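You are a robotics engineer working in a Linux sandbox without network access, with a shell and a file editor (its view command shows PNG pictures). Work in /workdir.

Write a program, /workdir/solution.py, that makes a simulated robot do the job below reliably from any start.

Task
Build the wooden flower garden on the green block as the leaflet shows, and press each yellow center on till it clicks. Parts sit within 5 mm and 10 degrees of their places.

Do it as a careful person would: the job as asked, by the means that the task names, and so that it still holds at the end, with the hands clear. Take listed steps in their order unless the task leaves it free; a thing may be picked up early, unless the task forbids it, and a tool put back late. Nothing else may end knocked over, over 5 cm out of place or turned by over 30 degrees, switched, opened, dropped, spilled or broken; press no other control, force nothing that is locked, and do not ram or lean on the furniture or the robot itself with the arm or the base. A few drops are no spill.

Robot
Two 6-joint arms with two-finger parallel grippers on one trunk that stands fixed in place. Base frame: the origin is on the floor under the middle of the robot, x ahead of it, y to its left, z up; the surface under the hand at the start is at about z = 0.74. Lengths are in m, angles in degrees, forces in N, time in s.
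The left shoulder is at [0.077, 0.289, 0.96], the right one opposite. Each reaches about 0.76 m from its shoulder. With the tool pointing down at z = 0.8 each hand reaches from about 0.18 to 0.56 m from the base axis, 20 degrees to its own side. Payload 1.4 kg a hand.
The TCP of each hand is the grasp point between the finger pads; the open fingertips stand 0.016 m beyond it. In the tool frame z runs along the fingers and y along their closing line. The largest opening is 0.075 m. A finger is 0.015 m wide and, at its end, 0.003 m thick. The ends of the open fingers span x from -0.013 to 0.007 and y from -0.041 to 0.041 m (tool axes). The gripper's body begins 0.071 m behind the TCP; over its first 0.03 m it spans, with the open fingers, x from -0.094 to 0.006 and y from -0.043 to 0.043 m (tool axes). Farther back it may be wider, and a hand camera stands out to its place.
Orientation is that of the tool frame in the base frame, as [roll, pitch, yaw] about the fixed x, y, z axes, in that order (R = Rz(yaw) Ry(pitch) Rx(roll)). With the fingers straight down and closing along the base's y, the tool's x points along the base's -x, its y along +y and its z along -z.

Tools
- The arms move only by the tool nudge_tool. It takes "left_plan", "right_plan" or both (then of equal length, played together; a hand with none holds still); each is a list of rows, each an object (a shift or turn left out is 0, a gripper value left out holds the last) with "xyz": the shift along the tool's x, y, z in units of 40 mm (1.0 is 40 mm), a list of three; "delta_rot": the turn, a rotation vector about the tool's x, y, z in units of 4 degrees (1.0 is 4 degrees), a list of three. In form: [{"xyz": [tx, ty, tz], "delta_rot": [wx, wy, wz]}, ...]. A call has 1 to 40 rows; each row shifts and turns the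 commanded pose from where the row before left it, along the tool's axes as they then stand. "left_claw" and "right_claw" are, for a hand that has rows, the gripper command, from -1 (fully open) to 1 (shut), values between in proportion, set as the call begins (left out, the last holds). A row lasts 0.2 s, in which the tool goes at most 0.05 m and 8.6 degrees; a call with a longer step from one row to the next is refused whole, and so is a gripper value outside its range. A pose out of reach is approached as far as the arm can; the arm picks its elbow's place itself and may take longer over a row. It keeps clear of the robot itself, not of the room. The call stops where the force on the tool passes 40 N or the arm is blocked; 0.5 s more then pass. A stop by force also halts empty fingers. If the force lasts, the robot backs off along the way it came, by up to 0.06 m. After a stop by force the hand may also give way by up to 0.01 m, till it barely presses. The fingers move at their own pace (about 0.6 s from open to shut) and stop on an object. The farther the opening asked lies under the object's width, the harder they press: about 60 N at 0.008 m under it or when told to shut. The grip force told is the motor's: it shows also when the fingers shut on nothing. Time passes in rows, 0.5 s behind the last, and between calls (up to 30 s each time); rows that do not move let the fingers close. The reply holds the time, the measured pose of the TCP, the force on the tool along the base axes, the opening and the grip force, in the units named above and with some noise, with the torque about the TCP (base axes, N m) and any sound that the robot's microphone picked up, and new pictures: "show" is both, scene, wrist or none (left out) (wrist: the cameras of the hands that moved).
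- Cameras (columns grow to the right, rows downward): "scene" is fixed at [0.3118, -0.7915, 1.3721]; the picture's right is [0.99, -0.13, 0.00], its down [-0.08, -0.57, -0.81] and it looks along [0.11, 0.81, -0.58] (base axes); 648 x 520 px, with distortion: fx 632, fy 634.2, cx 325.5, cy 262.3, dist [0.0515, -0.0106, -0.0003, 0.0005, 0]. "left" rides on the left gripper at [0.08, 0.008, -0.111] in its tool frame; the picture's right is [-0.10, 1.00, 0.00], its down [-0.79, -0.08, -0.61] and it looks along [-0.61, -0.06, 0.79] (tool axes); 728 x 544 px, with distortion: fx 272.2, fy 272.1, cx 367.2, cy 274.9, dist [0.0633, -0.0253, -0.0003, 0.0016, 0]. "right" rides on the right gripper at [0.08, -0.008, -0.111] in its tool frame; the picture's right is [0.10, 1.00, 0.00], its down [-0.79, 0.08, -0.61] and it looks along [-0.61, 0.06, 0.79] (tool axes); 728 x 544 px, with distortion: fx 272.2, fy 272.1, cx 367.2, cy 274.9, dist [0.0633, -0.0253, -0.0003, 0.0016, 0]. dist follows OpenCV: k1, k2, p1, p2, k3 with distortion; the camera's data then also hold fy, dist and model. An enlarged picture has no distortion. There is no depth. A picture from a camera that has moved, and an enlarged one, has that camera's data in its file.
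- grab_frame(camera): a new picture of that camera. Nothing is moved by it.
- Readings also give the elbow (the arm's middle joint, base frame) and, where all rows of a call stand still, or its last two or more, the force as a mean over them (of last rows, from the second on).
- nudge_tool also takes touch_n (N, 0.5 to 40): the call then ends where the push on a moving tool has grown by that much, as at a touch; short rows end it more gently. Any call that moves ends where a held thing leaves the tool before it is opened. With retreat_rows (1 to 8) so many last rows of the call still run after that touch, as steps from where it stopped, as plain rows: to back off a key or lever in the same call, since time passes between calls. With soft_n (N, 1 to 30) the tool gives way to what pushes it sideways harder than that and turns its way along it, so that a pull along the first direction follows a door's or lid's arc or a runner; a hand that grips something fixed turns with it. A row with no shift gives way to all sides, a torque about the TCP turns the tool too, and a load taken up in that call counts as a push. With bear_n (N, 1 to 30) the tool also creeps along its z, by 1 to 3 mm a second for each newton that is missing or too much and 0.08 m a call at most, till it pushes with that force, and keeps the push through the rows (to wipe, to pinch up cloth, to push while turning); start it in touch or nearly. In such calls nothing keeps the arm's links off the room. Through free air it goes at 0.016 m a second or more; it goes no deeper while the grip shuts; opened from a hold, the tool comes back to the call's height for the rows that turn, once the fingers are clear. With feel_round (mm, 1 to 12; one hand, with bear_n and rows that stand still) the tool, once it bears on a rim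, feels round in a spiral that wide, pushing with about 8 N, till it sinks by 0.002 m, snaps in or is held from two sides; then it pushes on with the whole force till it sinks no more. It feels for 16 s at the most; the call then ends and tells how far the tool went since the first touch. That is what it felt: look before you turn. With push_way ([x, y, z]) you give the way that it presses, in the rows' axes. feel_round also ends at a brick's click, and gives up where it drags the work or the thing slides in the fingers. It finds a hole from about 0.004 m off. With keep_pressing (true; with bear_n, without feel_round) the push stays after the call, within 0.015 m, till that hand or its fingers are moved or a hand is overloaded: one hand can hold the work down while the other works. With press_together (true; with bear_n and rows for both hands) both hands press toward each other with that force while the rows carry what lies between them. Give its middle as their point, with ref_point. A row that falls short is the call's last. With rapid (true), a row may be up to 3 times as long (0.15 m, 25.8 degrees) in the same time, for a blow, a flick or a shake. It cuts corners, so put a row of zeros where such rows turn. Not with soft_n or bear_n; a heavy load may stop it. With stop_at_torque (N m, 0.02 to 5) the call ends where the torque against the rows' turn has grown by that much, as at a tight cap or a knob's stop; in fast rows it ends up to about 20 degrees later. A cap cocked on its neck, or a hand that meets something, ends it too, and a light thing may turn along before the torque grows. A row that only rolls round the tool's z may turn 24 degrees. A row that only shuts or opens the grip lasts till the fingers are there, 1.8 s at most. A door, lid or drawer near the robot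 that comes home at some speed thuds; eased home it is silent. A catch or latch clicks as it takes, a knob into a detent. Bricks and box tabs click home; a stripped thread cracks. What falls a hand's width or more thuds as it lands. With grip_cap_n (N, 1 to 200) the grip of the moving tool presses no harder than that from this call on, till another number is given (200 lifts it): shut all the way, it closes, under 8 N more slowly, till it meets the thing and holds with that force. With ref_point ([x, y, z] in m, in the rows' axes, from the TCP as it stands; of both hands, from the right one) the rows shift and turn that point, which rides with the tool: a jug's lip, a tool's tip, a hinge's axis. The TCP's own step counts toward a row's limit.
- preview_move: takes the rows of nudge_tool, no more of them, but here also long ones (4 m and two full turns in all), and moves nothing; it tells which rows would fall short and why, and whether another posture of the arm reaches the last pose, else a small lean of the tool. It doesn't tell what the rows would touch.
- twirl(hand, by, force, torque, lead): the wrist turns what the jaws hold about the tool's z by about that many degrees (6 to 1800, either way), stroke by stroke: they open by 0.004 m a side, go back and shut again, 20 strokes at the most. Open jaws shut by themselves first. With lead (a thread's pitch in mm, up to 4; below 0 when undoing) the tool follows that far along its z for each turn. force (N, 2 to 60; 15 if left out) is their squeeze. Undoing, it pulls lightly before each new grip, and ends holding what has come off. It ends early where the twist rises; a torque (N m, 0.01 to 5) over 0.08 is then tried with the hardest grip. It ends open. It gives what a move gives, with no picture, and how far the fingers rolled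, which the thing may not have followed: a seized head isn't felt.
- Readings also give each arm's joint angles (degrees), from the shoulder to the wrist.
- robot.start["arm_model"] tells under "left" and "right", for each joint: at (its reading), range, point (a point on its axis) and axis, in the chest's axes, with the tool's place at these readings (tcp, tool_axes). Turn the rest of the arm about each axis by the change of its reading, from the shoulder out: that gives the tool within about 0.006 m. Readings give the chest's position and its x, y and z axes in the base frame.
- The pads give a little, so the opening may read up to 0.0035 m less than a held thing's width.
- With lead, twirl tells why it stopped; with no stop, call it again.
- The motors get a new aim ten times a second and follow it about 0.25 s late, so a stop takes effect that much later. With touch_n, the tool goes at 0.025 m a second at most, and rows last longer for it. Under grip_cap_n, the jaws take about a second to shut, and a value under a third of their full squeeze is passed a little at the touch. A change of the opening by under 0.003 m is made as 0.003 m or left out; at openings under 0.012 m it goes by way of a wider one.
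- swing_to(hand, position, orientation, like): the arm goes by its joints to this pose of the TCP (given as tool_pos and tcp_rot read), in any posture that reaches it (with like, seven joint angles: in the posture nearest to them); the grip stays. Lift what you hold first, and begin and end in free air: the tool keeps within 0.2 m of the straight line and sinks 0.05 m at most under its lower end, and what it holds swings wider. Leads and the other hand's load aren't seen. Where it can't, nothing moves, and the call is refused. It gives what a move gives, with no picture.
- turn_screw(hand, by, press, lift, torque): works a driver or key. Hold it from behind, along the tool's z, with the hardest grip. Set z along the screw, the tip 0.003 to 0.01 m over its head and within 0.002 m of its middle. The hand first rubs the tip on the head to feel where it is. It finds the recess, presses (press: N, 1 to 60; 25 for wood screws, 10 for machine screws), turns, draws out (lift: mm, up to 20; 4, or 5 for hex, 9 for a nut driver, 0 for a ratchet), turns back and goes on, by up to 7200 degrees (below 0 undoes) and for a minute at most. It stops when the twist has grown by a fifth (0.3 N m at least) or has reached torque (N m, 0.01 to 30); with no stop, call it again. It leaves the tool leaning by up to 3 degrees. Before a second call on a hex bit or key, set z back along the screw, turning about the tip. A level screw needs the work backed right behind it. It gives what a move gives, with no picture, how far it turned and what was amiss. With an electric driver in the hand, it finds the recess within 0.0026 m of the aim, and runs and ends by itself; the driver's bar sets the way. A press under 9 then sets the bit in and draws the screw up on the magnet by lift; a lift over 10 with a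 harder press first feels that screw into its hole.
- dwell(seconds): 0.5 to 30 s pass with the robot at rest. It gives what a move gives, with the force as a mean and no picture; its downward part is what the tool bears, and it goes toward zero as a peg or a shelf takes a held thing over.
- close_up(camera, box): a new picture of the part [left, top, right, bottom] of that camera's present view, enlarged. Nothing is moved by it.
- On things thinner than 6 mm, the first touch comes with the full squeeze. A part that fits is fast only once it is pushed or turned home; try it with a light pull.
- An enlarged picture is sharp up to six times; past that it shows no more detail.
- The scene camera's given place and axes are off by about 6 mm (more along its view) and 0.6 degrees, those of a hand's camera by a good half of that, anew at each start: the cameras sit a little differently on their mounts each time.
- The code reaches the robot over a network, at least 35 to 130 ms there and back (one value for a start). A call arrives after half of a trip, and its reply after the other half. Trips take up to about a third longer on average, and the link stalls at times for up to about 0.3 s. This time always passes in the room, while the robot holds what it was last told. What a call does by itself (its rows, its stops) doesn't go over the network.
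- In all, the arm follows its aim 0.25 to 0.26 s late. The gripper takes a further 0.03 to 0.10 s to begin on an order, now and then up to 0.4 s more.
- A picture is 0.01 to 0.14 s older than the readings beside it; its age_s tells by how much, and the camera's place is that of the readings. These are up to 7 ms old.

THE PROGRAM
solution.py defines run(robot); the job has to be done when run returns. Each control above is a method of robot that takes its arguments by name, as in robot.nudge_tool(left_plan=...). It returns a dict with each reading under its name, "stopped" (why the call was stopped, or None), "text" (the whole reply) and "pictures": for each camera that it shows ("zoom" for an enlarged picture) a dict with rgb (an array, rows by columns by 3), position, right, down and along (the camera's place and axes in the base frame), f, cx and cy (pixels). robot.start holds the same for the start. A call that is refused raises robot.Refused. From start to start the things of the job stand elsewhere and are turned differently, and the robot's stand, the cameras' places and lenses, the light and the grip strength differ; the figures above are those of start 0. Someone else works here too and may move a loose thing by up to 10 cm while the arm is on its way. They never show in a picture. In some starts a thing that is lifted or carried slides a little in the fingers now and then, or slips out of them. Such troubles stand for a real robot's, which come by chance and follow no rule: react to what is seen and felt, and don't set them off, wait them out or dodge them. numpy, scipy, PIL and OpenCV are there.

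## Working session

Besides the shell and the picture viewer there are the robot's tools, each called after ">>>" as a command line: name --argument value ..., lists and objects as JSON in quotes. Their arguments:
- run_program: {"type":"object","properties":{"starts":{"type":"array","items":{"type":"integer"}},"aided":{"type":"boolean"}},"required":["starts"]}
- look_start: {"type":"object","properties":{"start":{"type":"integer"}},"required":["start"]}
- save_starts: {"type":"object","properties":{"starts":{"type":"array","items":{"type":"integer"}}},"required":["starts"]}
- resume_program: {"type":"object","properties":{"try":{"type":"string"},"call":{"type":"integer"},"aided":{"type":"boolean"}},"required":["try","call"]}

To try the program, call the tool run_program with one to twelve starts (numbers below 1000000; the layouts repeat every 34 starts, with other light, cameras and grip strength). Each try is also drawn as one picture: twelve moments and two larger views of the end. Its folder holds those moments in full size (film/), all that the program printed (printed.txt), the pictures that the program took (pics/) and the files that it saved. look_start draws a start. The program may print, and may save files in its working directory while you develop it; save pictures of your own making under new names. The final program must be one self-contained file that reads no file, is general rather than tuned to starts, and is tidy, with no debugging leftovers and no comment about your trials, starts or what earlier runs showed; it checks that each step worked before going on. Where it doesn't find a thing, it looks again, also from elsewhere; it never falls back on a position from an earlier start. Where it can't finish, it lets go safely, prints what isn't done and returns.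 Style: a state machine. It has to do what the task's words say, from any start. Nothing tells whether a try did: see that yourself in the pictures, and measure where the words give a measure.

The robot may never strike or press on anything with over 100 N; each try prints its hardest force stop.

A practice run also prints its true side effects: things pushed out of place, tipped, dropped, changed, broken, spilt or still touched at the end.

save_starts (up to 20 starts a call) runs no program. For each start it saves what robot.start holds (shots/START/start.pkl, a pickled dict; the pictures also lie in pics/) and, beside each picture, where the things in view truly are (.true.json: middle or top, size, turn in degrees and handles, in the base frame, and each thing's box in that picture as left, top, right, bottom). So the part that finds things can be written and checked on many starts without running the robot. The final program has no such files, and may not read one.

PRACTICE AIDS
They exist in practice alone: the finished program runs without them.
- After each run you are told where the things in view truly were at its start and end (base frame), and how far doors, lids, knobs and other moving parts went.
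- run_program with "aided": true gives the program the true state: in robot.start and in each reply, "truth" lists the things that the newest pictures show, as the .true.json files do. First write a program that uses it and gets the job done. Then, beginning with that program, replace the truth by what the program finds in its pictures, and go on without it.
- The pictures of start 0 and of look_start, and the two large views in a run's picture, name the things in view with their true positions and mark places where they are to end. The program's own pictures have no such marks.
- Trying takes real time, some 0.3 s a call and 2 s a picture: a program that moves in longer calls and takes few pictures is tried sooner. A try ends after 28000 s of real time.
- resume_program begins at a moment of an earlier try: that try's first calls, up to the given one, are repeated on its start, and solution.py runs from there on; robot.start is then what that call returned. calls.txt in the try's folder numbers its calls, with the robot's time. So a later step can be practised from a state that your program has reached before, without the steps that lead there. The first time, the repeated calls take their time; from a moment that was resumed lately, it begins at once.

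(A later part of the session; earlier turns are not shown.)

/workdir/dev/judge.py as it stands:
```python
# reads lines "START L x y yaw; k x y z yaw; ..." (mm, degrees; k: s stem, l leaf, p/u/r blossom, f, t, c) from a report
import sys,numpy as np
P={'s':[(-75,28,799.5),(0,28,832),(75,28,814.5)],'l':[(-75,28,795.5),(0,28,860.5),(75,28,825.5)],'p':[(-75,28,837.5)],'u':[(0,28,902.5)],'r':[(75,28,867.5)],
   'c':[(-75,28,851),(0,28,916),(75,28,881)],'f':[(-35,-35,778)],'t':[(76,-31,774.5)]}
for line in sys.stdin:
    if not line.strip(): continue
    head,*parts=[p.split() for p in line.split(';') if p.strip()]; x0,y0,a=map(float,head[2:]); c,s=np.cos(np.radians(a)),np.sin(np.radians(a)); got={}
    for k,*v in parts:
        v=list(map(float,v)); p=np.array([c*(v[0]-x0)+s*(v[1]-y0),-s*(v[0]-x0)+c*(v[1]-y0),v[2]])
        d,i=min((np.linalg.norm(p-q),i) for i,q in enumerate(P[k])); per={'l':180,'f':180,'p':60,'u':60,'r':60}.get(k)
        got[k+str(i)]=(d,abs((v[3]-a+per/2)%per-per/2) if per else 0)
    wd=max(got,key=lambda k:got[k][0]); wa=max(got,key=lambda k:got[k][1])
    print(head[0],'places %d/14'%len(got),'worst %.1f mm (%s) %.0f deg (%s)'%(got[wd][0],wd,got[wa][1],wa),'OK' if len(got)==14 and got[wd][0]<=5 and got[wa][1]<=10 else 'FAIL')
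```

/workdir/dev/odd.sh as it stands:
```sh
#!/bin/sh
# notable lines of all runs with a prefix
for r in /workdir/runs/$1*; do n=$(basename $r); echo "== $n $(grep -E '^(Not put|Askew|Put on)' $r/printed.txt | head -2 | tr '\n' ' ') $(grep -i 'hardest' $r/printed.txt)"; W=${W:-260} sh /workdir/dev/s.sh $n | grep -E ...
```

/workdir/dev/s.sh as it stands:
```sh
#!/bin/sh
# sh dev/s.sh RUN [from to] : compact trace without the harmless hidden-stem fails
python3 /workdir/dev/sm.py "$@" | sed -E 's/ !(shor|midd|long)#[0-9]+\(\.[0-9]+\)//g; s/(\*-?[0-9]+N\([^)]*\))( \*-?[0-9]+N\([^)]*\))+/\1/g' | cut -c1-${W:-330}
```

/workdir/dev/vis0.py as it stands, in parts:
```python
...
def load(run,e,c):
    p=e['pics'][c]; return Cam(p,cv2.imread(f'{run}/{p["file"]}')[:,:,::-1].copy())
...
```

>>> run_program --starts '[107,114,115,116,117,118,119,120]' --aided true

```text
start 107: the program ran to its end; ended at 979 s after 571 calls; force stops 0; side effects: none; picture: runs/039_start107/film.png
truly, at the start (base frame, m): lawn block middle [0.421, -0.092, 0.753], turned -85.0 degrees; short stem middle [0.475, -0.297, 0.797], turned 180.0 degrees; leaf pair middle [0.532, 0.308, 0.744], turned -27.0 degrees; pink blossom middle [0.645, 0.132, 0.744], turned -24.0 degrees; long stem middle [0.525, -0.297, 0.83], turned 180.0 degrees; leaf pair middle [0.559, 0.127, 0.744], turned -102.0 degrees; purple blossom middle [0.31, 0.213, 0.744], turned 138.0 degrees; middling stem middle [0.425, -0.297, 0.812], turned 180.0 degrees; leaf pair middle [0.609, -0.066, 0.744], turned -156.0 degrees; red blossom middle [0.638, -0.219, 0.744], turned -57.0 degrees; picket fence middle [0.45, -0.253, 0.776], turned 180.0 degrees; wooden toadstool middle [0.558, -0.352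, 0.766], turned -116.0 degrees; flower center middle [0.466, 0.123, 0.748], turned -57.0 degrees; flower center middle [0.403, 0.256, 0.748], turned 135.0 degrees; flower center middle [0.529, -0.03, 0.748], turned -151.0 degrees; stem block middle [0.45, -0.275, 0.752], turned 180.0 degrees
truly, at the end (base frame, m): lawn block middle [0.421, -0.092, 0.753], turned -85.0 degrees; short stem middle [0.442, -0.015, 0.799], turned -160.0 degrees; leaf pair middle [0.442, -0.016, 0.795], turned -85.0 degrees; pink blossom middle [0.442, -0.016, 0.837], turned -85.0 degrees; long stem middle [0.448, -0.089, 0.832], turned -157.0 degrees; leaf pair middle [0.455, -0.164, 0.825], turned -85.0 degrees; purple blossom middle [0.449, -0.089, 0.902], turned 96.0 degrees; middling stem middle [0.456, -0.164, 0.814], turned -149.0 degrees; leaf pair middle [0.448, -0.089, 0.86], turned -84.0 degrees; red blossom middle [0.455, -0.164, 0.867], turned -24.0 degrees; picket fence middle [0.382, -0.06, 0.778], turned -85.0 degrees; wooden toadstool middle [0.397, -0.171, 0.774], turned -102.0 degrees; flower center middle [0.442, -0.015, 0.851], turned -25.0 degrees; flower center middle [0.456, -0.164, 0.881], turned 138.0 degrees; flower center middle [0.449, -0.089, 0.916], turned -111.0 degrees; worn pad middle [0.35, 0.395, 0.744], turned 180.0 degrees

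start 114: the program ran to its end; ended at 908 s after 534 calls; force stops 0; side effects: none; picture: runs/039_start114/film.png
truly, at the start (base frame, m): lawn block middle [0.401, -0.123, 0.753], turned -83.0 degrees; short stem middle [0.487, -0.397, 0.797], turned 178.0 degrees; leaf pair middle [0.392, 0.071, 0.744], turned -1.0 degrees; pink blossom middle [0.43, 0.148, 0.744], turned 170.0 degrees; long stem middle [0.537, -0.398, 0.83], turned 178.0 degrees; leaf pair middle [0.497, 0.112, 0.744], turned 97.0 degrees; purple blossom middle [0.542, -0.015, 0.744], turned -95.0 degrees; middling stem middle [0.437, -0.395, 0.812], turned 178.0 degrees; leaf pair middle [0.612, 0.027, 0.744], turned -71.0 degrees; red blossom middle [0.516, -0.196, 0.744], turned 176.0 degrees; picket fence middle [0.464, -0.352, 0.776], turned 178.0 degrees; wooden toadstool middle [0.642, -0.331, 0.766], turned 36.0 degrees; flower center middle [0.655, -0.121, 0.748], turned 143.0 degrees; flower center middle [0.518, 0.263, 0.748], turned 3.0 degrees; flower center middle [0.533, -0.281, 0.748], turned -50.0 degrees; new pad middle [0.37, 0.44, 0.744], turned 180.0 degrees
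truly, at the end (base frame, m): lawn block middle [0.401, -0.123, 0.753], turned -83.0 degrees; short stem middle [0.419, -0.045, 0.799], turned -142.0 degrees; leaf pair middle [0.438, -0.193, 0.825], turned 97.0 degrees; pink blossom middle [0.419, -0.045, 0.837], turned 157.0 degrees; long stem middle [0.429, -0.119, 0.832], turned -142.0 degrees; leaf pair middle [0.418, -0.045, 0.795], turned 97.0 degrees; purple blossom middle [0.429, -0.12, 0.902], turned -82.0 degrees; middling stem middle [0.438, -0.193, 0.814], turned -157.0 degrees; leaf pair middle [0.429, -0.119, 0.86], turned -82.0 degrees; red blossom middle [0.438, -0.193, 0.867], turned 97.0 degrees; picket fence middle [0.361, -0.092, 0.778], turned -83.0 degrees; wooden toadstool middle [0.38, -0.202, 0.774], turned 40.0 degrees; flower center middle [0.438, -0.193, 0.881], turned -147.0 degrees; flower center middle [0.429, -0.12, 0.916], turned -7.0 degrees; flower center middle [0.419, -0.045, 0.851], turned -38.0 degrees; worn pad middle [0.35, 0.345, 0.744], turned 180.0 degrees

start 115: the program ran to its end; ended at 1153 s after 699 calls; force stops 0; side effects: none; picture: runs/039_start115/film.png
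truly, at the start (base frame, m): lawn block middle [0.313, -0.243, 0.753], turned -70.0 degrees; short stem middle [0.394, -0.485, 0.797], turned 177.0 degrees; leaf pair middle [0.362, 0.005, 0.744], turned -114.0 degrees; pink blossom middle [0.475, 0.063, 0.744], turned 111.0 degrees; long stem middle [0.444, -0.487, 0.83], turned 177.0 degrees; leaf pair middle [0.551, 0.112, 0.744], turned -65.0 degrees; purple blossom middle [0.561, -0.051, 0.744], turned 13.0 degrees; middling stem middle [0.344, -0.482, 0.812], turned 177.0 degrees; leaf pair middle [0.513, -0.187, 0.744], turned 99.0 degrees; red blossom middle [0.531, -0.4, 0.744], turned 57.0 degrees; picket fence middle [0.372, -0.439, 0.776], turned 177.0 degrees; wooden toadstool middle [0.547, -0.474, 0.766], turned 29.0 degrees; flower center middle [0.465, -0.179, 0.748], turned 126.0 degrees; flower center middle [0.278, 0.07, 0.748], turned -84.0 degrees; flower center middle [0.508, -0.266, 0.748], turned 79.0 degrees; worn pad middle [0.3, 0.245, 0.744], turned 180.0 degrees
truly, at the end (base frame, m): lawn block middle [0.313, -0.243, 0.753], turned -70.0 degrees; short stem middle [0.313, -0.164, 0.799], turned -126.0 degrees; leaf pair middle [0.313, -0.164, 0.795], turned -66.0 degrees; pink blossom middle [0.313, -0.164, 0.837], turned 110.0 degrees; long stem middle [0.339, -0.234, 0.832], turned -144.0 degrees; leaf pair middle [0.339, -0.234, 0.86], turned -71.0 degrees; purple blossom middle [0.339, -0.233, 0.902], turned 49.0 degrees; middling stem middle [0.365, -0.304, 0.814], turned -160.0 degrees; leaf pair middle [0.365, -0.304, 0.825], turned 111.0 degrees; red blossom middle [0.365, -0.304, 0.867], turned 110.0 degrees; picket fence middle [0.268, -0.222, 0.778], turned -70.0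 degrees; wooden toadstool middle [0.311, -0.325, 0.774], turned 142.0 degrees; flower center middle [0.313, -0.164, 0.851], turned 105.0 degrees; flower center middle [0.365, -0.304, 0.881], turned -153.0 degrees; flower center middle [0.339, -0.233, 0.916], turned -13.0 degrees; new pad middle [0.32, 0.34, 0.744], turned 180.0 degrees

start 116: the program ran to its end; ended at 795 s after 460 calls; force stops 0; side effects: none; picture: runs/039_start116/film.png
truly, at the start (base frame, m): lawn block middle [0.39, -0.232, 0.753], turned 86.0 degrees; short stem middle [0.368, -0.438, 0.797], turned -179.0 degrees; leaf pair middle [0.239, -0.004, 0.744], turned 81.0 degrees; pink blossom middle [0.39, 0.096, 0.744], turned 45.0 degrees; long stem middle [0.418, -0.437, 0.83], turned -179.0 degrees; leaf pair middle [0.527, 0.025, 0.744], turned -154.0 degrees; purple blossom middle [0.401, -0.008, 0.744], turned 175.0 degrees; middling stem middle [0.318, -0.438, 0.812], turned -179.0 degrees; leaf pair middle [0.538, -0.157, 0.744], turned -127.0 degrees; red blossom middle [0.555, -0.328, 0.744], turned 95.0 degrees; picket fence middle [0.343, -0.394, 0.776], turned -179.0 degrees; wooden toadstool middle [0.33, -0.502, 0.766], turned -80.0 degrees; flower center middle [0.283, -0.174, 0.748], turned -23.0 degrees; flower center middle [0.274, -0.111, 0.748], turned 61.0 degrees; flower center middle [0.534, -0.09, 0.748], turned 138.0 degrees; stem block middle [0.343, -0.416, 0.752], turned -179.0 degrees
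truly, at the end (base frame, m): lawn block middle [0.39, -0.232, 0.753], turned 86.0 degrees; short stem middle [0.356, -0.305, 0.799], turned -154.0 degrees; leaf pair middle [0.356, -0.305, 0.795], turned -94.0 degrees; pink blossom middle [0.355, -0.305, 0.837], turned -94.0 degrees; long stem middle [0.362, -0.23, 0.832], turned -139.0 degrees; leaf pair middle [0.362, -0.231, 0.86], turned -94.0 degrees; purple blossom middle [0.362, -0.23, 0.902], turned 146.0 degrees; middling stem middle [0.368, -0.155, 0.814], turned -125.0 degrees; leaf pair middle [0.368, -0.155, 0.825], turned -94.0 degrees; red blossom middle [0.367, -0.155, 0.867], turned 146.0 degrees; picket fence middle [0.422, -0.27, 0.778], turned -94.0 degrees; wooden toadstool middle [0.426, -0.159, 0.774], turned -26.0 degrees; flower center middle [0.362, -0.23, 0.916], turned -108.0 degrees; flower center middle [0.356, -0.305, 0.851], turned -30.0 degrees; flower center middle [0.367, -0.155, 0.881], turned 111.0 degrees; stem block middle [0.344, -0.416, 0.752], turned -179.0 degrees

start 117: the program ran to its end; ended at 747 s after 444 calls; force stops 0; side effects: none; picture: runs/039_start117/film.png
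truly, at the start (base frame, m): lawn block middle [0.288, -0.194, 0.753], turned -90.0 degrees; short stem middle [0.375, -0.397, 0.797], turned 180.0 degrees; leaf pair middle [0.323, 0.033, 0.744], turned 64.0 degrees; pink blossom middle [0.373, 0.157, 0.744], turned 9.0 degrees; long stem middle [0.425, -0.397, 0.83], turned 180.0 degrees; leaf pair middle [0.255, 0.037, 0.744], turned -119.0 degrees; purple blossom middle [0.411, 0.068, 0.744], turned 70.0 degrees; middling stem middle [0.325, -0.397, 0.812], turned 180.0 degrees; leaf pair middle [0.254, -0.462, 0.744], turned -78.0 degrees; red blossom middle [0.4, -0.047, 0.744], turned -63.0 degrees; picket fence middle [0.35, -0.353, 0.776], turned 180.0 degrees; wooden toadstool middle [0.492, -0.199, 0.766], turned -96.0 degrees; flower center middle [0.491, 0.113, 0.748], turned 39.0 degrees; flower center middle [0.224, 0.231, 0.748], turned 59.0 degrees; flower center middle [0.381, -0.174, 0.748], turned 80.0 degrees; worn pad middle [0.25, 0.295, 0.744], turned 180.0 degrees
truly, at the end (base frame, m): lawn block middle [0.288, -0.194, 0.753], turned -90.0 degrees; short stem middle [0.315, -0.119, 0.799], turned -120.0 degrees; leaf pair middle [0.315, -0.119, 0.795], turned 90.0 degrees; pink blossom middle [0.316, -0.119, 0.837], turned 30.0 degrees; long stem middle [0.315, -0.194, 0.832], turned -135.0 degrees; leaf pair middle [0.316, -0.269, 0.825], turned -90.0 degrees; purple blossom middle [0.315, -0.194, 0.902], turned 31.0 degrees; middling stem middle [0.316, -0.269, 0.814], turned -165.0 degrees; leaf pair middle [0.315, -0.194, 0.86], turned 91.0 degrees; red blossom middle [0.316, -0.269, 0.867], turned 150.0 degrees; picket fence middle [0.252, -0.159, 0.778], turned -90.0 degrees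; wooden toadstool middle [0.257, -0.27, 0.774], turned 166.0 degrees; flower center middle [0.315, -0.119, 0.851], turned 106.0 degrees; flower center middle [0.315, -0.194, 0.916], turned 84.0 degrees; flower center middle [0.316, -0.269, 0.881], turned 90.0 degrees; new pad middle [0.27, 0.39, 0.744], turned 180.0 degrees

start 118: the program ran to its end; ended at 844 s after 481 calls; force stops 0; side effects: none; picture: runs/039_start118/film.png
truly, at the start (base frame, m): lawn block middle [0.43, -0.193, 0.753], turned -123.0 degrees; short stem middle [0.475, -0.397, 0.797], turned 180.0 degrees; leaf pair middle [0.474, 0.133, 0.744], turned 39.0 degrees; pink blossom middle [0.387, -0.014, 0.744], turned -80.0 degrees; long stem middle [0.525, -0.397, 0.83], turned 180.0 degrees; leaf pair middle [0.655, 0.103, 0.744], turned -117.0 degrees; purple blossom middle [0.494, 0.047, 0.744], turned -114.0 degrees; middling stem middle [0.425, -0.397, 0.812], turned 180.0 degrees; leaf pair middle [0.598, -0.37, 0.744], turned 85.0 degrees; red blossom middle [0.594, -0.245, 0.744], turned -150.0 degrees; picket fence middle [0.45, -0.353, 0.776], turned 180.0 degrees; wooden toadstool middle [0.52, -0.456, 0.766], turned -165.0 degrees; flower center middle [0.37, 0.118, 0.748], turned 87.0 degrees; flower center middle [0.343, 0.171, 0.748], turned -153.0 degrees; flower center middle [0.538, 0.187, 0.748], turned -159.0 degrees; worn pad middle [0.35, 0.295, 0.744], turned 180.0 degrees
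truly, at the end (base frame, m): lawn block middle [0.43, -0.193, 0.753], turned -123.0 degrees; short stem middle [0.495, -0.146, 0.799], turned -139.0 degrees; leaf pair middle [0.413, -0.272, 0.825], turned 57.0 degrees; pink blossom middle [0.495, -0.146, 0.837], turned -124.0 degrees; long stem middle [0.453, -0.209, 0.832], turned -153.0 degrees; leaf pair middle [0.454, -0.209, 0.86], turned 57.0 degrees; purple blossom middle [0.454, -0.209, 0.902], turned -123.0 degrees; middling stem middle [0.413, -0.272, 0.814], turned 178.0 degrees; leaf pair middle [0.495, -0.146, 0.795], turned 55.0 degrees; red blossom middle [0.412, -0.272, 0.867], turned 177.0 degrees; picket fence middle [0.419, -0.145, 0.778], turned -123.0 degrees; wooden toadstool middle [0.362, -0.24, 0.774], turned -37.0 degrees; flower center middle [0.495, -0.146, 0.851], turned -6.0 degrees; flower center middle [0.413, -0.272, 0.881], turned 176.0 degrees; flower center middle [0.453, -0.209, 0.916], turned 119.0 degrees; new pad middle [0.37, 0.39, 0.744], turned 180.0 degrees

start 119: the program ran to its end; ended at 836 s after 470 calls; force stops 0; side effects: none; picture: runs/039_start119/film.png
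truly, at the start (base frame, m): lawn block middle [0.338, -0.1, 0.753], turned -89.0 degrees; short stem middle [0.483, -0.368, 0.797], turned -172.0 degrees; leaf pair middle [0.463, -0.082, 0.744], turned -154.0 degrees; pink blossom middle [0.445, 0.016, 0.744], turned 90.0 degrees; long stem middle [0.532, -0.361, 0.83], turned -172.0 degrees; leaf pair middle [0.35, 0.22, 0.744], turned 93.0 degrees; purple blossom middle [0.504, 0.248, 0.744], turned 8.0 degrees; middling stem middle [0.433, -0.375, 0.812], turned -172.0 degrees; leaf pair middle [0.459, -0.168, 0.744], turned -177.0 degrees; red blossom middle [0.553, -0.157, 0.744], turned 68.0 degrees; picket fence middle [0.452, -0.328, 0.776], turned -172.0 degrees; wooden toadstool middle [0.458, -0.257, 0.766], turned -58.0 degrees; flower center middle [0.419, 0.07, 0.748], turned 168.0 degrees; flower center middle [0.533, 0.143, 0.748], turned -79.0 degrees; flower center middle [0.441, 0.157, 0.748], turned 58.0 degrees; worn pad middle [0.3, 0.345, 0.744], turned 180.0 degrees
truly, at the end (base frame, m): lawn block middle [0.338, -0.1, 0.753], turned -89.0 degrees; short stem middle [0.365, -0.024, 0.799], turned -120.0 degrees; leaf pair middle [0.367, -0.175, 0.825], turned -89.0 degrees; pink blossom middle [0.365, -0.024, 0.837], turned 150.0 degrees; long stem middle [0.366, -0.1, 0.832], turned -134.0 degrees; leaf pair middle [0.366, -0.1, 0.86], turned 91.0 degrees; purple blossom middle [0.367, -0.1, 0.902], turned -29.0 degrees; middling stem middle [0.367, -0.175, 0.814], turned -148.0 degrees; leaf pair middle [0.366, -0.024, 0.795], turned 91.0 degrees; red blossom middle [0.367, -0.175, 0.867], turned 31.0 degrees; picket fence middle [0.302, -0.065, 0.778], turned -89.0 degrees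; wooden toadstool middle [0.308, -0.176, 0.774], turned -32.0 degrees; flower center middle [0.365, -0.024, 0.851], turned -165.0 degrees; flower center middle [0.366, -0.1, 0.916], turned -152.0 degrees; flower center middle [0.367, -0.175, 0.881], turned -8.0 degrees; worn pad middle [0.3, 0.345, 0.744], turned 180.0 degrees

start 120: the program ran to its end; ended at 932 s after 594 calls; force stops 0; side effects: none; picture: runs/039_start120/film.png
truly, at the start (base frame, m): lawn block middle [0.463, -0.16, 0.753], turned -99.0 degrees; short stem middle [0.404, -0.386, 0.797], turned 174.0 degrees; leaf pair middle [0.531, 0.074, 0.744], turned 127.0 degrees; pink blossom middle [0.596, 0.162, 0.744], turned -52.0 degrees; long stem middle [0.454, -0.391, 0.83], turned 174.0 degrees; leaf pair middle [0.474, 0.126, 0.744], turned -79.0 degrees; purple blossom middle [0.452, 0.018, 0.744], turned -142.0 degrees; middling stem middle [0.354, -0.382, 0.812], turned 174.0 degrees; leaf pair middle [0.41, -0.465, 0.744], turned -29.0 degrees; red blossom middle [0.591, -0.142, 0.744], turned 112.0 degrees; picket fence middle [0.383, -0.34, 0.776], turned 174.0 degrees; wooden toadstool middle [0.577, -0.311, 0.766], turned 171.0 degrees; flower center middle [0.311, 0.104, 0.748], turned 22.0 degrees; flower center middle [0.336, -0.141, 0.748], turned -56.0 degrees; flower center middle [0.656, -0.198, 0.748], turned 173.0 degrees; stem block middle [0.381, -0.362, 0.752], turned 174.0 degrees
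truly, at the end (base frame, m): lawn block middle [0.463, -0.16, 0.753], turned -99.0 degrees; short stem middle [0.502, -0.09, 0.799], turned -157.0 degrees; leaf pair middle [0.491, -0.164, 0.86], turned 81.0 degrees; pink blossom middle [0.502, -0.09, 0.837], turned -98.0 degrees; long stem middle [0.49, -0.164, 0.832], turned -156.0 degrees; leaf pair middle [0.48, -0.238, 0.825], turned -98.0 degrees; purple blossom middle [0.49, -0.164, 0.902], turned 140.0 degrees; middling stem middle [0.48, -0.238, 0.814], turned -155.0 degrees; leaf pair middle [0.502, -0.09, 0.795], turned -99.0 degrees; red blossom middle [0.48, -0.238, 0.867], turned 141.0 degrees; picket fence middle [0.434, -0.119, 0.778], turned -99.0 degrees; wooden toadstool middle [0.421, -0.23, 0.774], turned 147.0 degrees; flower center middle [0.502, -0.09, 0.851], turned -47.0 degrees; flower center middle [0.48, -0.238, 0.881], turned -84.0 degrees; flower center middle [0.49, -0.164, 0.916], turned -149.0 degrees; stem block middle [0.382, -0.362, 0.752], turned 175.0 degrees
```

```bash
cd /workdir && python3 dev/judge.py <<'EOF'
107 L 421 -92 -85; s 442 -15 799; l 442 -16 795 -85; p 442 -16 837 -85; s 448 -89 832; l 455 -164 825 -85; u 449 -89 902 96; s 456 -164 814; l 448 -89 860 -84; r 455 -164 867 -24; f 382 -60 778 -85; t 397 -171 774; c 442 -15 851; c 456 -164 881; c 449 -89 916
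114 L 401 -123 -83; s 419 -45 799; l 438 -193 825 97; p 419 -45 837 157; s 429 -119 832; l 418 -45 795 97; u 429 -120 902 -82; s 438 -193 814; l 429 -119 860 -82; r 438 -193 867 97; f 361 -92 778 -83; t 380 -202 774; c 438 -193 881; c 429 -120 916; c 419 -45 851
115 L 313 -243 -70; s 313 -164 799; l 313 -164 795 -66; p 313 -164 837 110; s 339 -234 832; l 339 -234 860 -71; u 339 -233 902 49; s 365 -304 814; l 365 -304 825 111; r 365 -304 867 110; f 268 -222 778 -70; t 311 -325 774; c 313 -164 851; c 365 -304 881; c 339 -233 916
116 L 390 -232 86; s 356 -305 799; l 356 -305 795 -94; p 355 -305 837 -94; s 362 -230 832; l 362 -231 860 -94; u 362 -230 902 146; s 368 -155 814; l 368 -155 825 -94; r 367 -155 867 146; f 422 -270 778 -94; t 426 -159 774; c 362 -230 916; c 356 -305 851; c 367 -155 881
117 L 288 -194 -90; s 315 -119 799; l 315 -119 795 90; p 316 -119 837 30; s 315 -194 832; l 316 -269 825 -90; u 315 -194 902 31; s 316 -269 814; l 315 -194 860 91; r 316 -269 867 150; f 252 -159 778 -90; t 257 -270 774; c 315 -119 851; c 315 -194 916; c 316 -269 881
118 L 430 -193 -123; s 495 -146 799; l 413 -272 825 57; p 495 -146 837 -124; s 453 -209 832; l 454 -209 860 57; u 454 -209 902 -123; s 413 -272 814; l 495 -146 795 55; r 412 -272 867 177; f 419 -145 778 -123; t 362 -240 774; c 495 -146 851; c 413 -272 881; c 453 -209 916
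119 L 338 -100 -89; s 365 -24 799; l 367 -175 825 -89; p 365 -24 837 150; s 366 -100 832; l 366 -100 860 91; u 367 -100 902 -29; s 367 -175 814; l 366 -24 795 91; r 367 -175 867 31; f 302 -65 778 -89; t 308 -176 774; c 365 -24 851; c 366 -100 916; c 367 -175 881
120 L 463 -160 -99; s 502 -90 799; l 491 -164 860 81; p 502 -90 837 -98; s 490 -164 832; l 480 -238 825 -98; u 490 -164 902 140; s 480 -238 814; l 502 -90 795 -99; r 480 -238 867 141; f 434 -119 778 -99; t 421 -230 774; c 502 -90 851; c 480 -238 881; c 490 -164 916
EOF
W=240 sh dev/odd.sh 039; for r in runs/039* runs/038*; do echo $r snaps $(grep -c 'heard: snap' $r/trace.txt) $(grep -c CRASH $r/trace.txt); done | tr '\n' ';'; cat runs/039_start115/printed.txt | head
```

```text
107 places 14/14 worst 1.3 mm (l0) 1 deg (u0) OK
114 places 14/14 worst 1.7 mm (l0) 1 deg (u0) OK
115 places 14/14 worst 1.3 mm (s0) 4 deg (l0) OK
116 places 14/14 worst 1.9 mm (p0) 0 deg (s0) OK
117 places 14/14 worst 1.1 mm (u0) 1 deg (u0) OK
118 places 14/14 worst 1.2 mm (r0) 2 deg (l0) OK
119 places 14/14 worst 1.5 mm (l0) 1 deg (p0) OK
120 places 14/14 worst 1.3 mm (l2) 1 deg (p0) OK
== 039_start107  
@143 leaf L 22 c1.8: !leaf#153(.02) <RECOVER @153 the leaf is no longer there>
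@298 red blossom R 35 c2.9: S@308 (1.0,0.3 t0)>18X S@322 (0.8,-0.2 t2)>18X S@334 (-1.0,-1.0 t2)>0 {0/0 !-27/-1 -0/0}
@350 red blossom R 29 c1.1: <STRAIGHTEN @356> {0/0 !-27/-1 !-27/-0}
@489 center R 35 x-6 c2.3: <STRAIGHTEN @495> {0/0 -0/-0 -0/0 1/1}
@503 center R 29 x-5 c7.8: <RECOVER @503 there is no free way>
@505 center R 29 x-5 c10.7: <RECOVER @505 there is no free way>
@507 center R -17 x3 c13.7: <RECOVER @507 there is no free way>
@507 center R 29 x-5 c14.0: <RECOVER @507 there is no free way>
== 039_start114  
@319 purple blossom L 35 c2.4: S@328 (-1.0,1.8 t0)>19X S@340 (-0.3,0.6 t0)>18X S@354 (0.1,0.0 t0)>-0 {3/-0 0/-1 0/-1}
== 039_start115  
@320 pink blossom L 22 c1.6: S@331 (-0.3,2.0 t0)>18X S@347 (-1.1,-1.0 t0)>18X S@363 (-1.1,1.6 t0)>18X S@383 (-0.7,0.3 t0)>19X S@393 (1.4,0.3 t1)>18X S@411 (0.1,1.5 t1)>17X S@425 (0.7,2.1 t0)>18X S@447 (-0.1,1.6 t0)>18X S@467 (-1.8,1.5 t1)>1
@626 center R 8 x-1 c2.1: S@634 (-1.2,-1.1 t0)>10X S@648 (1.3,-1.1 t0)>10X S@660 (-0.7,-1.5 t0)>3 *16N(1,-1) {0/-0 -2/-1 -2/-0 1/2} I@686 {0/-0 -2/-0 ? 0/1} I@692 {0/-0 -1/-1 -1/-0 0/1
== 039_start116  
@179 leaf R -8 x0 c2.9: <STRAIGHTEN @185> {0/0 -0/-0}
== 039_start117  
== 039_start118  
@40 toadstool R 8 x-1 c2.4: <RECOVER @40 there is no free way>
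== 039_start119  
@398 center L 22 x-4 c4.3: <RECOVER @409 the center has slipped out of the fingers>
== 039_start120  
@428 center R 22 x-4 c2.0: S@440 (0.4,1.0 t1)>9X S@454 (0.9,0.4 t0)>10X S@466 (0.6,-0.5 t0)>3 *14N(-1,2) {0/-0 0/-1 1/-0 0/1}
runs/039_start107 snaps 3 0;runs/039_start114 snaps 3 0;runs/039_start115 snaps 3 0;runs/039_start116 snaps 3 0;runs/039_start117 snaps 3 0;runs/039_start118 snaps 3 0;runs/039_start119 snaps 3 0;runs/039_start120 snaps 3 0;runs/038_start106 snaps 3 0;runs/038_start107 snaps 3 0;runs/038_start108 snaps 3 0;runs/038_start109 snaps 3 0;runs/038_start110 snaps 3 0;runs/038_start111 snaps 3 0;runs/038_start112 snaps 3 0;runs/038_start113 snaps 3 0;
```

```bash
cd /workdir && awk '/^APPROACH @320/,/^SIGHT @383/' runs/039_start115/trace.txt | cut -c1-150 | grep -v -E 'fit (lawn|leaf)' | head -120; python3 - <<'EOF'
import pickle
L=pickle.load(open('/workdir/runs/039_start115/log.pkl','rb'))
for n in range(330,485):
    e=L[n]; t={x['name']:x for x in e.get('truth') or []}
    if 'pink blossom' in t and 'short stem' in t:
        p,s=t['pink blossom'],t['short stem']
        if p['centre'][2]<0.8625: print(n,p['centre'],p['tilt'],s['centre'],s['tilt'],e.get('left_ft_force'))
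EOF
```

```text
APPROACH @320 t556 pink blossom left lean 22 x-0 cost 1.6
    #322 fit pink blossom f272 sup 0.97 n101 d[0.7 -1.1 0.1 0.0 -0.0 -0.2] s[0.26 0.19 0.37 0.19 0.20 0.24]
    #323 fit pink blossom f1423 sup 0.97 n544 d[-0.1 0.1 0.1 0.1 0.1 0.1] s[0.13 0.09 0.19 0.13 0.13 0.10]
GRIP @323 t565
    @324 t568 off [471.4 61.0 798.0] F [-0.2 0.7 0.4] op 73.5 sq 0  
    @325 t569 off [468.3 62.5 798.9] F [1.9 -2.1 0.4] op 73.5 sq 0  
    @326 t570 off [469.3 62.1 796.0] F [-0.9 0.5 -0.3] op 73.5 sq 0  
    @327 t573 off [467.3 61.3 759.2] F [0.3 0.9 1.0] op 73.5 sq 0  
    #328 fit pink blossom f272 sup 0.95 n110 d[-0.2 -0.6 -0.0 -0.0 -0.0 -0.0] s[0.25 0.17 0.22 0.16 0.15 0.16]
    @329 t575 off [467.2 62.0 757.9] F [-0.9 0.3 2.8] op 53.4 sq 54  
    @330 t577 off [-159.9 227.7 -52.6] F [0.3 -0.2 -1.1] op 53.4 sq 54  
CARRY @330 t577
SIGHT @331 t580
    #331 fit short stem f272 sup 0.93 n13 d[0.0 0.0 -0.0 -0.3 0.3 -0.0] s[0.36 0.34 0.37 0.23 0.28 0.11]
    #332 fit pink blossom f979 sup 0.99 n384 d[0.0 0.1 0.1 0.1 -0.1 -0.2] s[0.03 0.21 0.16 0.12 0.11 0.10]
    #332 fit pink blossom f979 sup 0.99 n384 d[0.0 0.1 0.0 0.1 -0.1 -0.2] s[0.03 0.22 0.16 0.12 0.11 0.10]
    #332 fit short stem f979 sup 1.00 n49 d[-0.0 0.1 -0.0 0.0 0.4 -0.0] s[0.34 0.25 0.37 0.16 0.24 0.11]
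    #331 fit pink blossom f272 sup 0.97 n106 d[0.0 0.1 -0.1 0.0 0.0 0.0] s[0.06 0.22 0.17 0.14 0.13 0.13]
    #331 fit short stem f272 sup 0.93 n13 d[0.0 0.0 -0.0 0.0 -0.0 -0.0] s[0.34 0.26 0.37 0.17 0.25 0.11]
LINE_UP @332 t580
    @333 t583 off [-2.9 3.7 21.6] F [1.7 -2.7 0.5] op 53.4 sq 54  
    @334 t584 off [-2.1 1.5 20.8] F [1.2 -1.4 0.1] op 53.4 sq 54  
    @335 t586 off [-3.0 1.4 25.5] F [-0.6 1.1 0.9] op 53.4 sq 54  
    @336 t587 off [-0.5 1.6 20.0] F [1.1 -1.8 -0.9] op 53.4 sq 54  
    #338 fit pink blossom f1363 sup 0.99 n538 d[0.0 -0.2 0.1 -0.1 0.0 0.1] s[0.03 0.17 0.13 0.10 0.08 0.09]
    #338 fit short stem f1363 sup 1.00 n20 d[0.0 0.0 -0.0 -0.1 -0.0 -0.0] s[0.31 0.23 0.32 0.17 0.23 0.11]
    #337 FAIL short stem f272 sup 0.00 n0 d[0.0 0.0 0.0 0.0 0.0 0.0] s[0.32 0.25 0.32 0.18 0.23 0.11]
ENTER @338 t587
    =off [-0.3 2.0 19.7] tilt 0.5
    @339 t589 off [-3.4 0.6 23.7] F [-1.2 2.0 -0.4] op 53.4 sq 54  
    @340 t591 off [-2.2 0.3 19.7] F [0.8 -1.1 0.6] op 53.4 sq 54  
    @341 t592 off [-2.6 3.0 27.0] F [-2.5 3.6 0.2] op 53.4 sq 54  
    @342 t593 off [1.7 1.1 24.1] F [-0.5 0.1 -0.4] op 53.4 sq 53  
    @343 t595 off [-1.2 1.8 26.3] F [-2.8 3.0 -0.5] op 53.4 sq 54  
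    @344 t596 off [0.0 -0.1 22.0] F [2.0 -5.0 -0.3] op 53.4 sq 54  
    @345 t598 off [2.8 -0.8 18.3] F [2.0 -2.6 0.6] op 53.4 sq 54  
BACK_OUT @345 t598
CARRY @346 t599
SIGHT @347 t601
    #347 fit pink blossom f272 sup 0.97 n106 d[0.1 0.1 -0.1 0.0 -0.0 0.1] s[0.08 0.41 0.30 0.29 0.23 0.27]
    #347 fit pink blossom f272 sup 0.97 n106 d[0.1 0.2 -0.1 0.0 -0.0 0.1] s[0.09 0.51 0.38 0.31 0.30 0.29]
    #347 fit short stem f272 sup 0.93 n14 d[-0.0 0.0 0.0 -0.4 0.4 -0.0] s[0.35 0.33 0.34 0.22 0.26 0.11]
    #348 fit pink blossom f885 sup 0.99 n347 d[-0.0 -0.1 0.1 -0.0 0.0 -0.1] s[0.03 0.20 0.15 0.12 0.11 0.11]
    #348 fit pink blossom f885 sup 0.99 n348 d[-0.0 -0.2 0.2 -0.0 0.0 -0.1] s[0.04 0.23 0.17 0.12 0.12 0.11]
    #348 fit short stem f885 sup 1.00 n48 d[-0.1 0.1 -0.0 -0.1 0.2 -0.0] s[0.31 0.24 0.34 0.16 0.22 0.11]
    #347 fit pink blossom f272 sup 0.97 n106 d[0.0 0.0 -0.0 0.0 -0.0 0.0] s[0.06 0.21 0.16 0.14 0.13 0.13]
    #347 fit short stem f272 sup 0.93 n13 d[0.0 -0.0 -0.0 0.0 -0.0 -0.0] s[0.32 0.25 0.34 0.17 0.23 0.11]
LINE_UP @348 t601
    @349 t604 off [-2.7 5.0 23.5] F [2.4 -3.4 0.3] op 53.4 sq 53  
    @350 t606 off [-3.1 3.9 21.3] F [0.8 -1.9 -0.3] op 53.4 sq 54  
    @351 t607 off [-0.5 4.0 29.6] F [-2.5 2.6 -0.8] op 53.4 sq 54  
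    @352 t608 off [-1.2 -1.3 18.6] F [2.1 -2.6 0.8] op 53.4 sq 54  
    #354 fit pink blossom f1421 sup 0.99 n561 d[-0.1 -0.0 0.0 -0.0 0.0 -0.0] s[0.03 0.16 0.12 0.10 0.08 0.08]
    #354 fit short stem f1421 sup 1.00 n14 d[0.0 -0.0 -0.0 -0.0 0.0 0.0] s[0.30 0.24 0.31 0.17 0.22 0.11]
    #353 FAIL short stem f272 sup 0.00 n0 d[-0.0 0.0 0.0 0.0 0.0 0.0] s[0.31 0.26 0.31 0.18 0.22 0.11]
ENTER @354 t608
    =off [-1.1 -1.0 18.6] tilt 0.5
    @355 t610 off [-3.5 1.2 21.8] F [0.2 1.7 0.3] op 53.4 sq 54  
    @356 t612 off [-0.8 -0.8 21.2] F [0.4 -2.0 -0.7] op 53.4 sq 54  
    @357 t613 off [-2.1 -0.6 24.6] F [-0.4 1.5 0.0] op 53.4 sq 54  
    @358 t614 off [-1.5 -0.3 20.2] F [0.4 0.9 0.1] op 53.4 sq 54  
    @359 t616 off [-2.9 2.2 24.8] F [-1.4 2.6 -0.7] op 53.4 sq 54  
    @360 t617 off [0.6 0.1 19.9] F [1.0 -2.6 0.3] op 53.4 sq 54  
    @361 t619 off [2.5 -0.1 18.4] F [1.7 -1.9 0.0] op 53.4 sq 54  
BACK_OUT @361 t619
CARRY @362 t620
SIGHT @363 t622
    #363 fit pink blossom f272 sup 0.98 n109 d[-0.0 0.3 -0.2 0.1 0.1 0.0] s[0.08 0.40 0.30 0.27 0.22 0.25]
    #363 fit pink blossom f272 sup 0.99 n110 d[0.0 0.4 -0.3 0.2 0.1 0.0] s[0.09 0.49 0.37 0.28 0.28 0.27]
    #363 fit short stem f272 sup 0.91 n10 d[0.0 0.0 -0.0 -0.3 0.1 -0.0] s[0.38 0.34 0.32 0.21 0.26 0.11]
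    #364 fit pink blossom f792 sup 1.00 n310 d[-0.0 -0.1 0.1 -0.0 0.0 -0.0] s[0.04 0.21 0.16 0.12 0.11 0.11]
    #364 fit pink blossom f792 sup 1.00 n310 d[-0.0 -0.2 0.2 -0.0 0.0 -0.0] s[0.04 0.24 0.18 0.13 0.12 0.12]
    #364 fit short stem f792 sup 1.00 n35 d[0.1 0.1 0.0 -0.1 0.7 -0.0] s[0.42 0.27 0.35 0.17 0.29 0.11]
    #363 fit pink blossom f272 sup 0.99 n110 d[0.0 0.0 -0.0 0.0 0.0 0.0] s[0.06 0.21 0.16 0.14 0.13 0.13]
    #363 fit short stem f272 sup 1.00 n10 d[-0.0 -0.0 -0.1 0.0 -0.1 -0.0] s[0.42 0.28 0.35 0.17 0.29 0.11]
LINE_UP @364 t622
    @365 t624 off [-0.8 4.0 32.8] F [0.3 -1.8 0.0] op 53.4 sq 54  
    @366 t626 off [-0.2 3.8 19.2] F [0.8 0.1 -0.1] op 53.4 sq 54  
    @367 t627 off [-0.4 3.4 34.2] F [1.0 -3.8 -0.2] op 53.4 sq 53  
    @368 t629 off [-0.9 1.5 19.2] F [-0.4 0.4 0.0] op 53.4 sq 54  
    #370 fit pink blossom f1388 sup 1.00 n554 d[0.0 -0.1 0.1 -0.1 -0.0 -0.0] s[0.03 0.16 0.12 0.10 0.08 0.09]
    #370 fit short stem f1388 sup 1.00 n17 d[0.0 -0.0 -0.0 -0.0 0.0 -0.0] s[0.33 0.25 0.31 0.17 0.24 0.11]
    #369 FAIL short stem f272 sup 0.00 n0 d[0.0 -0.0 0.0 -0.0 -0.0 -0.0] s[0.33 0.26 0.31 0.19 0.25 0.11]
ENTER @370 t629
    =off [-1.1 1.6 19.2] tilt 0.5
    @371 t631 off [-1.5 1.5 33.2] F [-0.1 -0.3 -0.9] op 53.4 sq 53  
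    @372 t633 off [-0.8 -0.2 18.3] F [-0.1 0.8 0.3] op 53.4 sq 54  
    @373 t634 off [-1.7 0.2 31.4] F [-0.1 -1.4 -0.4] op 53.4 sq 54  
    @374 t636 off [-2.6 0.1 17.4] F [-0.7 0.4 2.4] op 53.4 sq 54  
    @375 t637 off [2.9 0.2 40.3] F [-0.3 -0.3 -0.1] op 53.4 sq 53  
    @376 t639 off [0.6 -0.1 22.9] F [1.1 -1.7 0.2] op 53.4 sq 54  
    @377 t640 off [1.2 2.4 36.0] F [-0.4 -0.6 -1.0] op 53.4 sq 54  
    @378 t642 off [-1.4 -0.3 18.6] F [-0.4 2.0 1.0] op 53.4 sq 54  
    @379 t643 off [0.5 1.0 36.1] F [2.1 -4.1 0.2] op 53.4 sq 54  
    @380 t645 off [-0.8 -0.3 21.5] F [0.1 -1.0 -0.4] op 53.4 sq 54  
    @381 t646 off [2.9 -0.7 18.3] F [0.6 -1.5 2.5] op 53.4 sq 54  
BACK_OUT @381 t646
CARRY @382 t648
SIGHT @383 t650
330 [0.47, 0.065, 0.785] 1 [0.313, -0.163, 0.799] 0 [0.3, -0.2, -1.1]
333 [0.317, -0.159, 0.859] 2 [0.313, -0.163, 0.799] 0 [1.7, -2.7, 0.5]
334 [0.315, -0.161, 0.858] 1 [0.313, -0.163, 0.799] 0 [1.2, -1.4, 0.1]
335 [0.314, -0.16, 0.862] 1 [0.313, -0.163, 0.799] 0 [-0.6, 1.1, 0.9]
336 [0.315, -0.162, 0.857] 0 [0.313, -0.163, 0.799] 0 [1.1, -1.8, -0.9]
337 [0.315, -0.162, 0.857] 0 [0.313, -0.163, 0.799] 0 None
338 [0.315, -0.162, 0.857] 0 [0.313, -0.163, 0.799] 0 None
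339 [0.312, -0.16, 0.861] 1 [0.313, -0.163, 0.799] 0 [-1.2, 2.0, -0.4]
340 [0.313, -0.161, 0.857] 1 [0.313, -0.163, 0.799] 0 [0.8, -1.1, 0.6]
342 [0.315, -0.165, 0.861] 0 [0.313, -0.163, 0.799] 0 [-0.5, 0.1, -0.4]
344 [0.314, -0.164, 0.859] 1 [0.313, -0.163, 0.799] 0 [2.0, -5.0, -0.3]
345 [0.314, -0.166, 0.856] 1 [0.314, -0.164, 0.799] 1 [2.0, -2.6, 0.6]
349 [0.317, -0.159, 0.861] 1 [0.313, -0.163, 0.799] 0 [2.4, -3.4, 0.3]
350 [0.316, -0.159, 0.858] 1 [0.313, -0.163, 0.799] 0 [0.8, -1.9, -0.3]
352 [0.312, -0.163, 0.856] 1 [0.313, -0.163, 0.799] 0 [2.1, -2.6, 0.8]
353 [0.312, -0.163, 0.856] 1 [0.313, -0.163, 0.799] 0 None
354 [0.312, -0.163, 0.856] 1 [0.313, -0.163, 0.799] 0 None
355 [0.313, -0.16, 0.859] 1 [0.313, -0.163, 0.799] 0 [0.2, 1.7, 0.3]
356 [0.312, -0.163, 0.858] 0 [0.313, -0.163, 0.799] 0 [0.4, -2.0, -0.7]
357 [0.311, -0.162, 0.862] 1 [0.313, -0.163, 0.799] 0 [-0.4, 1.5, 0.0]
358 [0.313, -0.162, 0.857] 1 [0.313, -0.163, 0.799] 0 [0.4, 0.9, 0.1]
359 [0.314, -0.16, 0.862] 1 [0.313, -0.163, 0.799] 0 [-1.4, 2.6, -0.7]
360 [0.314, -0.164, 0.857] 0 [0.313, -0.163, 0.799] 0 [1.0, -2.6, 0.3]
361 [0.314, -0.166, 0.855] 0 [0.314, -0.164, 0.799] 1 [1.7, -1.9, 0.0]
366 [0.317, -0.161, 0.856] 0 [0.313, -0.163, 0.799] 0 [0.8, 0.1, -0.1]
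368 [0.314, -0.162, 0.856] 1 [0.313, -0.163, 0.799] 0 [-0.4, 0.4, 0.0]
369 [0.314, -0.162, 0.856] 1 [0.313, -0.163, 0.799] 0 None
370 [0.314, -0.162, 0.856] 1 [0.313, -0.163, 0.799] 0 None
372 [0.313, -0.163, 0.855] 0 [0.313, -0.164, 0.799] 1 [-0.1, 0.8, 0.3]
374 [0.313, -0.161, 0.855] 0 [0.313, -0.163, 0.799] 0 [-0.7, 0.4, 2.4]
376 [0.314, -0.164, 0.86] 0 [0.313, -0.163, 0.799] 0 [1.1, -1.7, 0.2]
378 [0.313, -0.162, 0.856] 1 [0.313, -0.163, 0.799] 0 [-0.4, 2.0, 1.0]
380 [0.313, -0.163, 0.858] 0 [0.313, -0.163, 0.799] 0 [0.1, -1.0, -0.4]
381 [0.314, -0.166, 0.855] 1 [0.314, -0.165, 0.799] 2 [0.6, -1.5, 2.5]
386 [0.313, -0.162, 0.859] 0 [0.313, -0.163, 0.799] 0 [-0.6, 0.7, 0.1]
387 [0.313, -0.162, 0.859] 0 [0.313, -0.163, 0.799] 0 None
388 [0.313, -0.162, 0.859] 0 [0.313, -0.163, 0.799] 0 None
389 [0.313, -0.161, 0.859] 1 [0.313, -0.163, 0.799] 0 [-1.3, 1.3, -0.5]
390 [0.313, -0.164, 0.859] 1 [0.313, -0.163, 0.799] 0 [1.4, -1.9, -0.4]
391 [0.314, -0.165, 0.856] 0 [0.313, -0.163, 0.799] 0 [0.8, -2.2, -0.2]
396 [0.317, -0.162, 0.856] 1 [0.313, -0.163, 0.799] 0 [0.4, 0.1, 1.1]
397 [0.315, -0.161, 0.861] 2 [0.313, -0.163, 0.799] 0 [-1.1, 2.2, -1.0]
398 [0.315, -0.165, 0.859] 1 [0.313, -0.163, 0.799] 0 [1.8, -1.7, 0.1]
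399 [0.315, -0.165, 0.859] 1 [0.313, -0.163, 0.799] 0 None
400 [0.314, -0.165, 0.859] 1 [0.313, -0.163, 0.799] 0 None
402 [0.313, -0.165, 0.86] 1 [0.313, -0.163, 0.799] 0 [1.6, -3.1, -0.4]
404 [0.313, -0.163, 0.86] 1 [0.313, -0.163, 0.799] 0 [1.1, -1.6, -0.2]
406 [0.315, -0.163, 0.861] 0 [0.313, -0.163, 0.799] 0 [1.8, -1.8, -0.6]
408 [0.313, -0.164, 0.861] 1 [0.313, -0.163, 0.799] 0 [0.9, -1.8, 0.8]
409 [0.314, -0.166, 0.855] 0 [0.313, -0.164, 0.799] 1 [1.3, 0.2, 2.2]
413 [0.319, -0.16, 0.861] 1 [0.313, -0.163, 0.799] 0 [1.8, -3.0, 0.6]
414 [0.317, -0.162, 0.861] 0 [0.313, -0.163, 0.799] 0 [1.0, -3.3, 0.5]
416 [0.315, -0.163, 0.859] 1 [0.313, -0.163, 0.799] 0 [1.7, -2.1, 0.1]
417 [0.315, -0.163, 0.859] 1 [0.313, -0.163, 0.799] 0 None
418 [0.315, -0.163, 0.859] 1 [0.313, -0.163, 0.799] 0 None
420 [0.315, -0.163, 0.859] 1 [0.313, -0.163, 0.799] 0 [1.5, -1.5, -0.9]
422 [0.313, -0.163, 0.86] 0 [0.313, -0.163, 0.799] 0 [2.1, -2.9, -0.8]
423 [0.316, -0.17, 0.855] 2 [0.314, -0.165, 0.799] 4 [0.1, 0.3, 3.6]
428 [0.315, -0.162, 0.859] 1 [0.313, -0.163, 0.799] 0 [1.9, -2.7, -0.3]
429 [0.313, -0.161, 0.861] 1 [0.313, -0.163, 0.799] 0 [-0.8, 2.6, -0.7]
430 [0.315, -0.163, 0.859] 0 [0.313, -0.163, 0.799] 0 [0.5, -1.1, -0.1]
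431 [0.315, -0.163, 0.859] 0 [0.313, -0.163, 0.799] 0 None
432 [0.315, -0.163, 0.859] 0 [0.313, -0.163, 0.799] 0 None
434 [0.311, -0.162, 0.855] 1 [0.313, -0.163, 0.799] 0 [-0.2, -0.3, 0.6]
436 [0.313, -0.161, 0.856] 1 [0.313, -0.163, 0.799] 0 [-1.2, 2.8, 0.4]
438 [0.311, -0.162, 0.857] 1 [0.313, -0.163, 0.799] 0 [0.1, 0.1, 0.5]
440 [0.314, -0.164, 0.855] 0 [0.313, -0.164, 0.799] 1 [1.5, -0.6, 0.3]
442 [0.312, -0.163, 0.854] 1 [0.313, -0.163, 0.799] 0 [-0.2, -0.9, -1.1]
444 [0.312, -0.161, 0.858] 0 [0.313, -0.163, 0.799] 0 [0.2, -0.7, 1.5]
445 [0.313, -0.164, 0.855] 1 [0.313, -0.164, 0.799] 2 [-0.4, -0.6, 1.0]
446 [0.31, -0.159, 0.859] 1 [0.313, -0.163, 0.799] 0 [-0.3, 1.9, -2.1]
450 [0.316, -0.162, 0.861] 0 [0.313, -0.163, 0.799] 0 [1.1, -2.0, 1.4]
451 [0.315, -0.161, 0.862] 1 [0.313, -0.163, 0.799] 0 [-2.3, 3.6, -0.7]
452 [0.315, -0.163, 0.859] 1 [0.313, -0.163, 0.799] 0 [1.2, -2.5, -0.5]
453 [0.315, -0.163, 0.859] 1 [0.313, -0.163, 0.799] 0 None
454 [0.315, -0.163, 0.859] 1 [0.313, -0.163, 0.799] 0 None
455 [0.315, -0.161, 0.86] 1 [0.313, -0.163, 0.799] 0 [-1.3, 2.6, -0.7]
456 [0.315, -0.163, 0.861] 0 [0.313, -0.163, 0.799] 0 [0.8, -3.6, -1.0]
458 [0.316, -0.165, 0.856] 0 [0.313, -0.163, 0.799] 0 [0.1, 0.2, 0.3]
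459 [0.314, -0.162, 0.859] 2 [0.313, -0.163, 0.799] 0 [-0.9, 0.8, -0.1]
460 [0.313, -0.164, 0.857] 0 [0.313, -0.163, 0.799] 0 [1.4, -1.9, 0.6]
461 [0.315, -0.16, 0.858] 1 [0.313, -0.163, 0.799] 0 [-1.9, 2.2, -1.0]
462 [0.314, -0.162, 0.857] 1 [0.313, -0.163, 0.799] 0 [0.7, -2.0, -0.2]
463 [0.314, -0.162, 0.862] 1 [0.313, -0.163, 0.799] 0 [-1.8, 1.3, -0.1]
464 [0.314, -0.165, 0.859] 0 [0.313, -0.163, 0.799] 0 [-0.7, 0.9, 0.1]
465 [0.314, -0.167, 0.856] 0 [0.313, -0.163, 0.799] 0 [1.5, -2.2, -0.1]
468 [0.344, -0.167, 0.862] 1 [0.313, -0.163, 0.799] 0 None
469 [0.317, -0.161, 0.861] 3 [0.313, -0.163, 0.799] 0 [1.2, -0.3, -1.7]
470 [0.316, -0.162, 0.857] 2 [0.313, -0.163, 0.799] 0 [-0.6, 1.4, 0.1]
471 [0.315, -0.161, 0.86] 3 [0.313, -0.163, 0.799] 0 [-1.7, 2.6, -1.4]
472 [0.315, -0.162, 0.857] 3 [0.313, -0.163, 0.799] 0 [1.2, -1.0, -0.5]
473 [0.315, -0.162, 0.857] 3 [0.313, -0.163, 0.799] 0 None
474 [0.315, -0.162, 0.857] 3 [0.313, -0.163, 0.799] 0 None
476 [0.316, -0.165, 0.859] 1 [0.313, -0.163, 0.799] 0 [2.2, -2.7, 0.5]
478 [0.316, -0.165, 0.859] 1 [0.313, -0.163, 0.799] 0 [1.1, -2.8, 0.1]
480 [0.314, -0.164, 0.856] 2 [0.313, -0.163, 0.799] 0 [1.3, -1.4, 1.1]
481 [0.315, -0.168, 0.855] 1 [0.313, -0.163, 0.799] 0 [1.7, -2.5, -0.6]
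```

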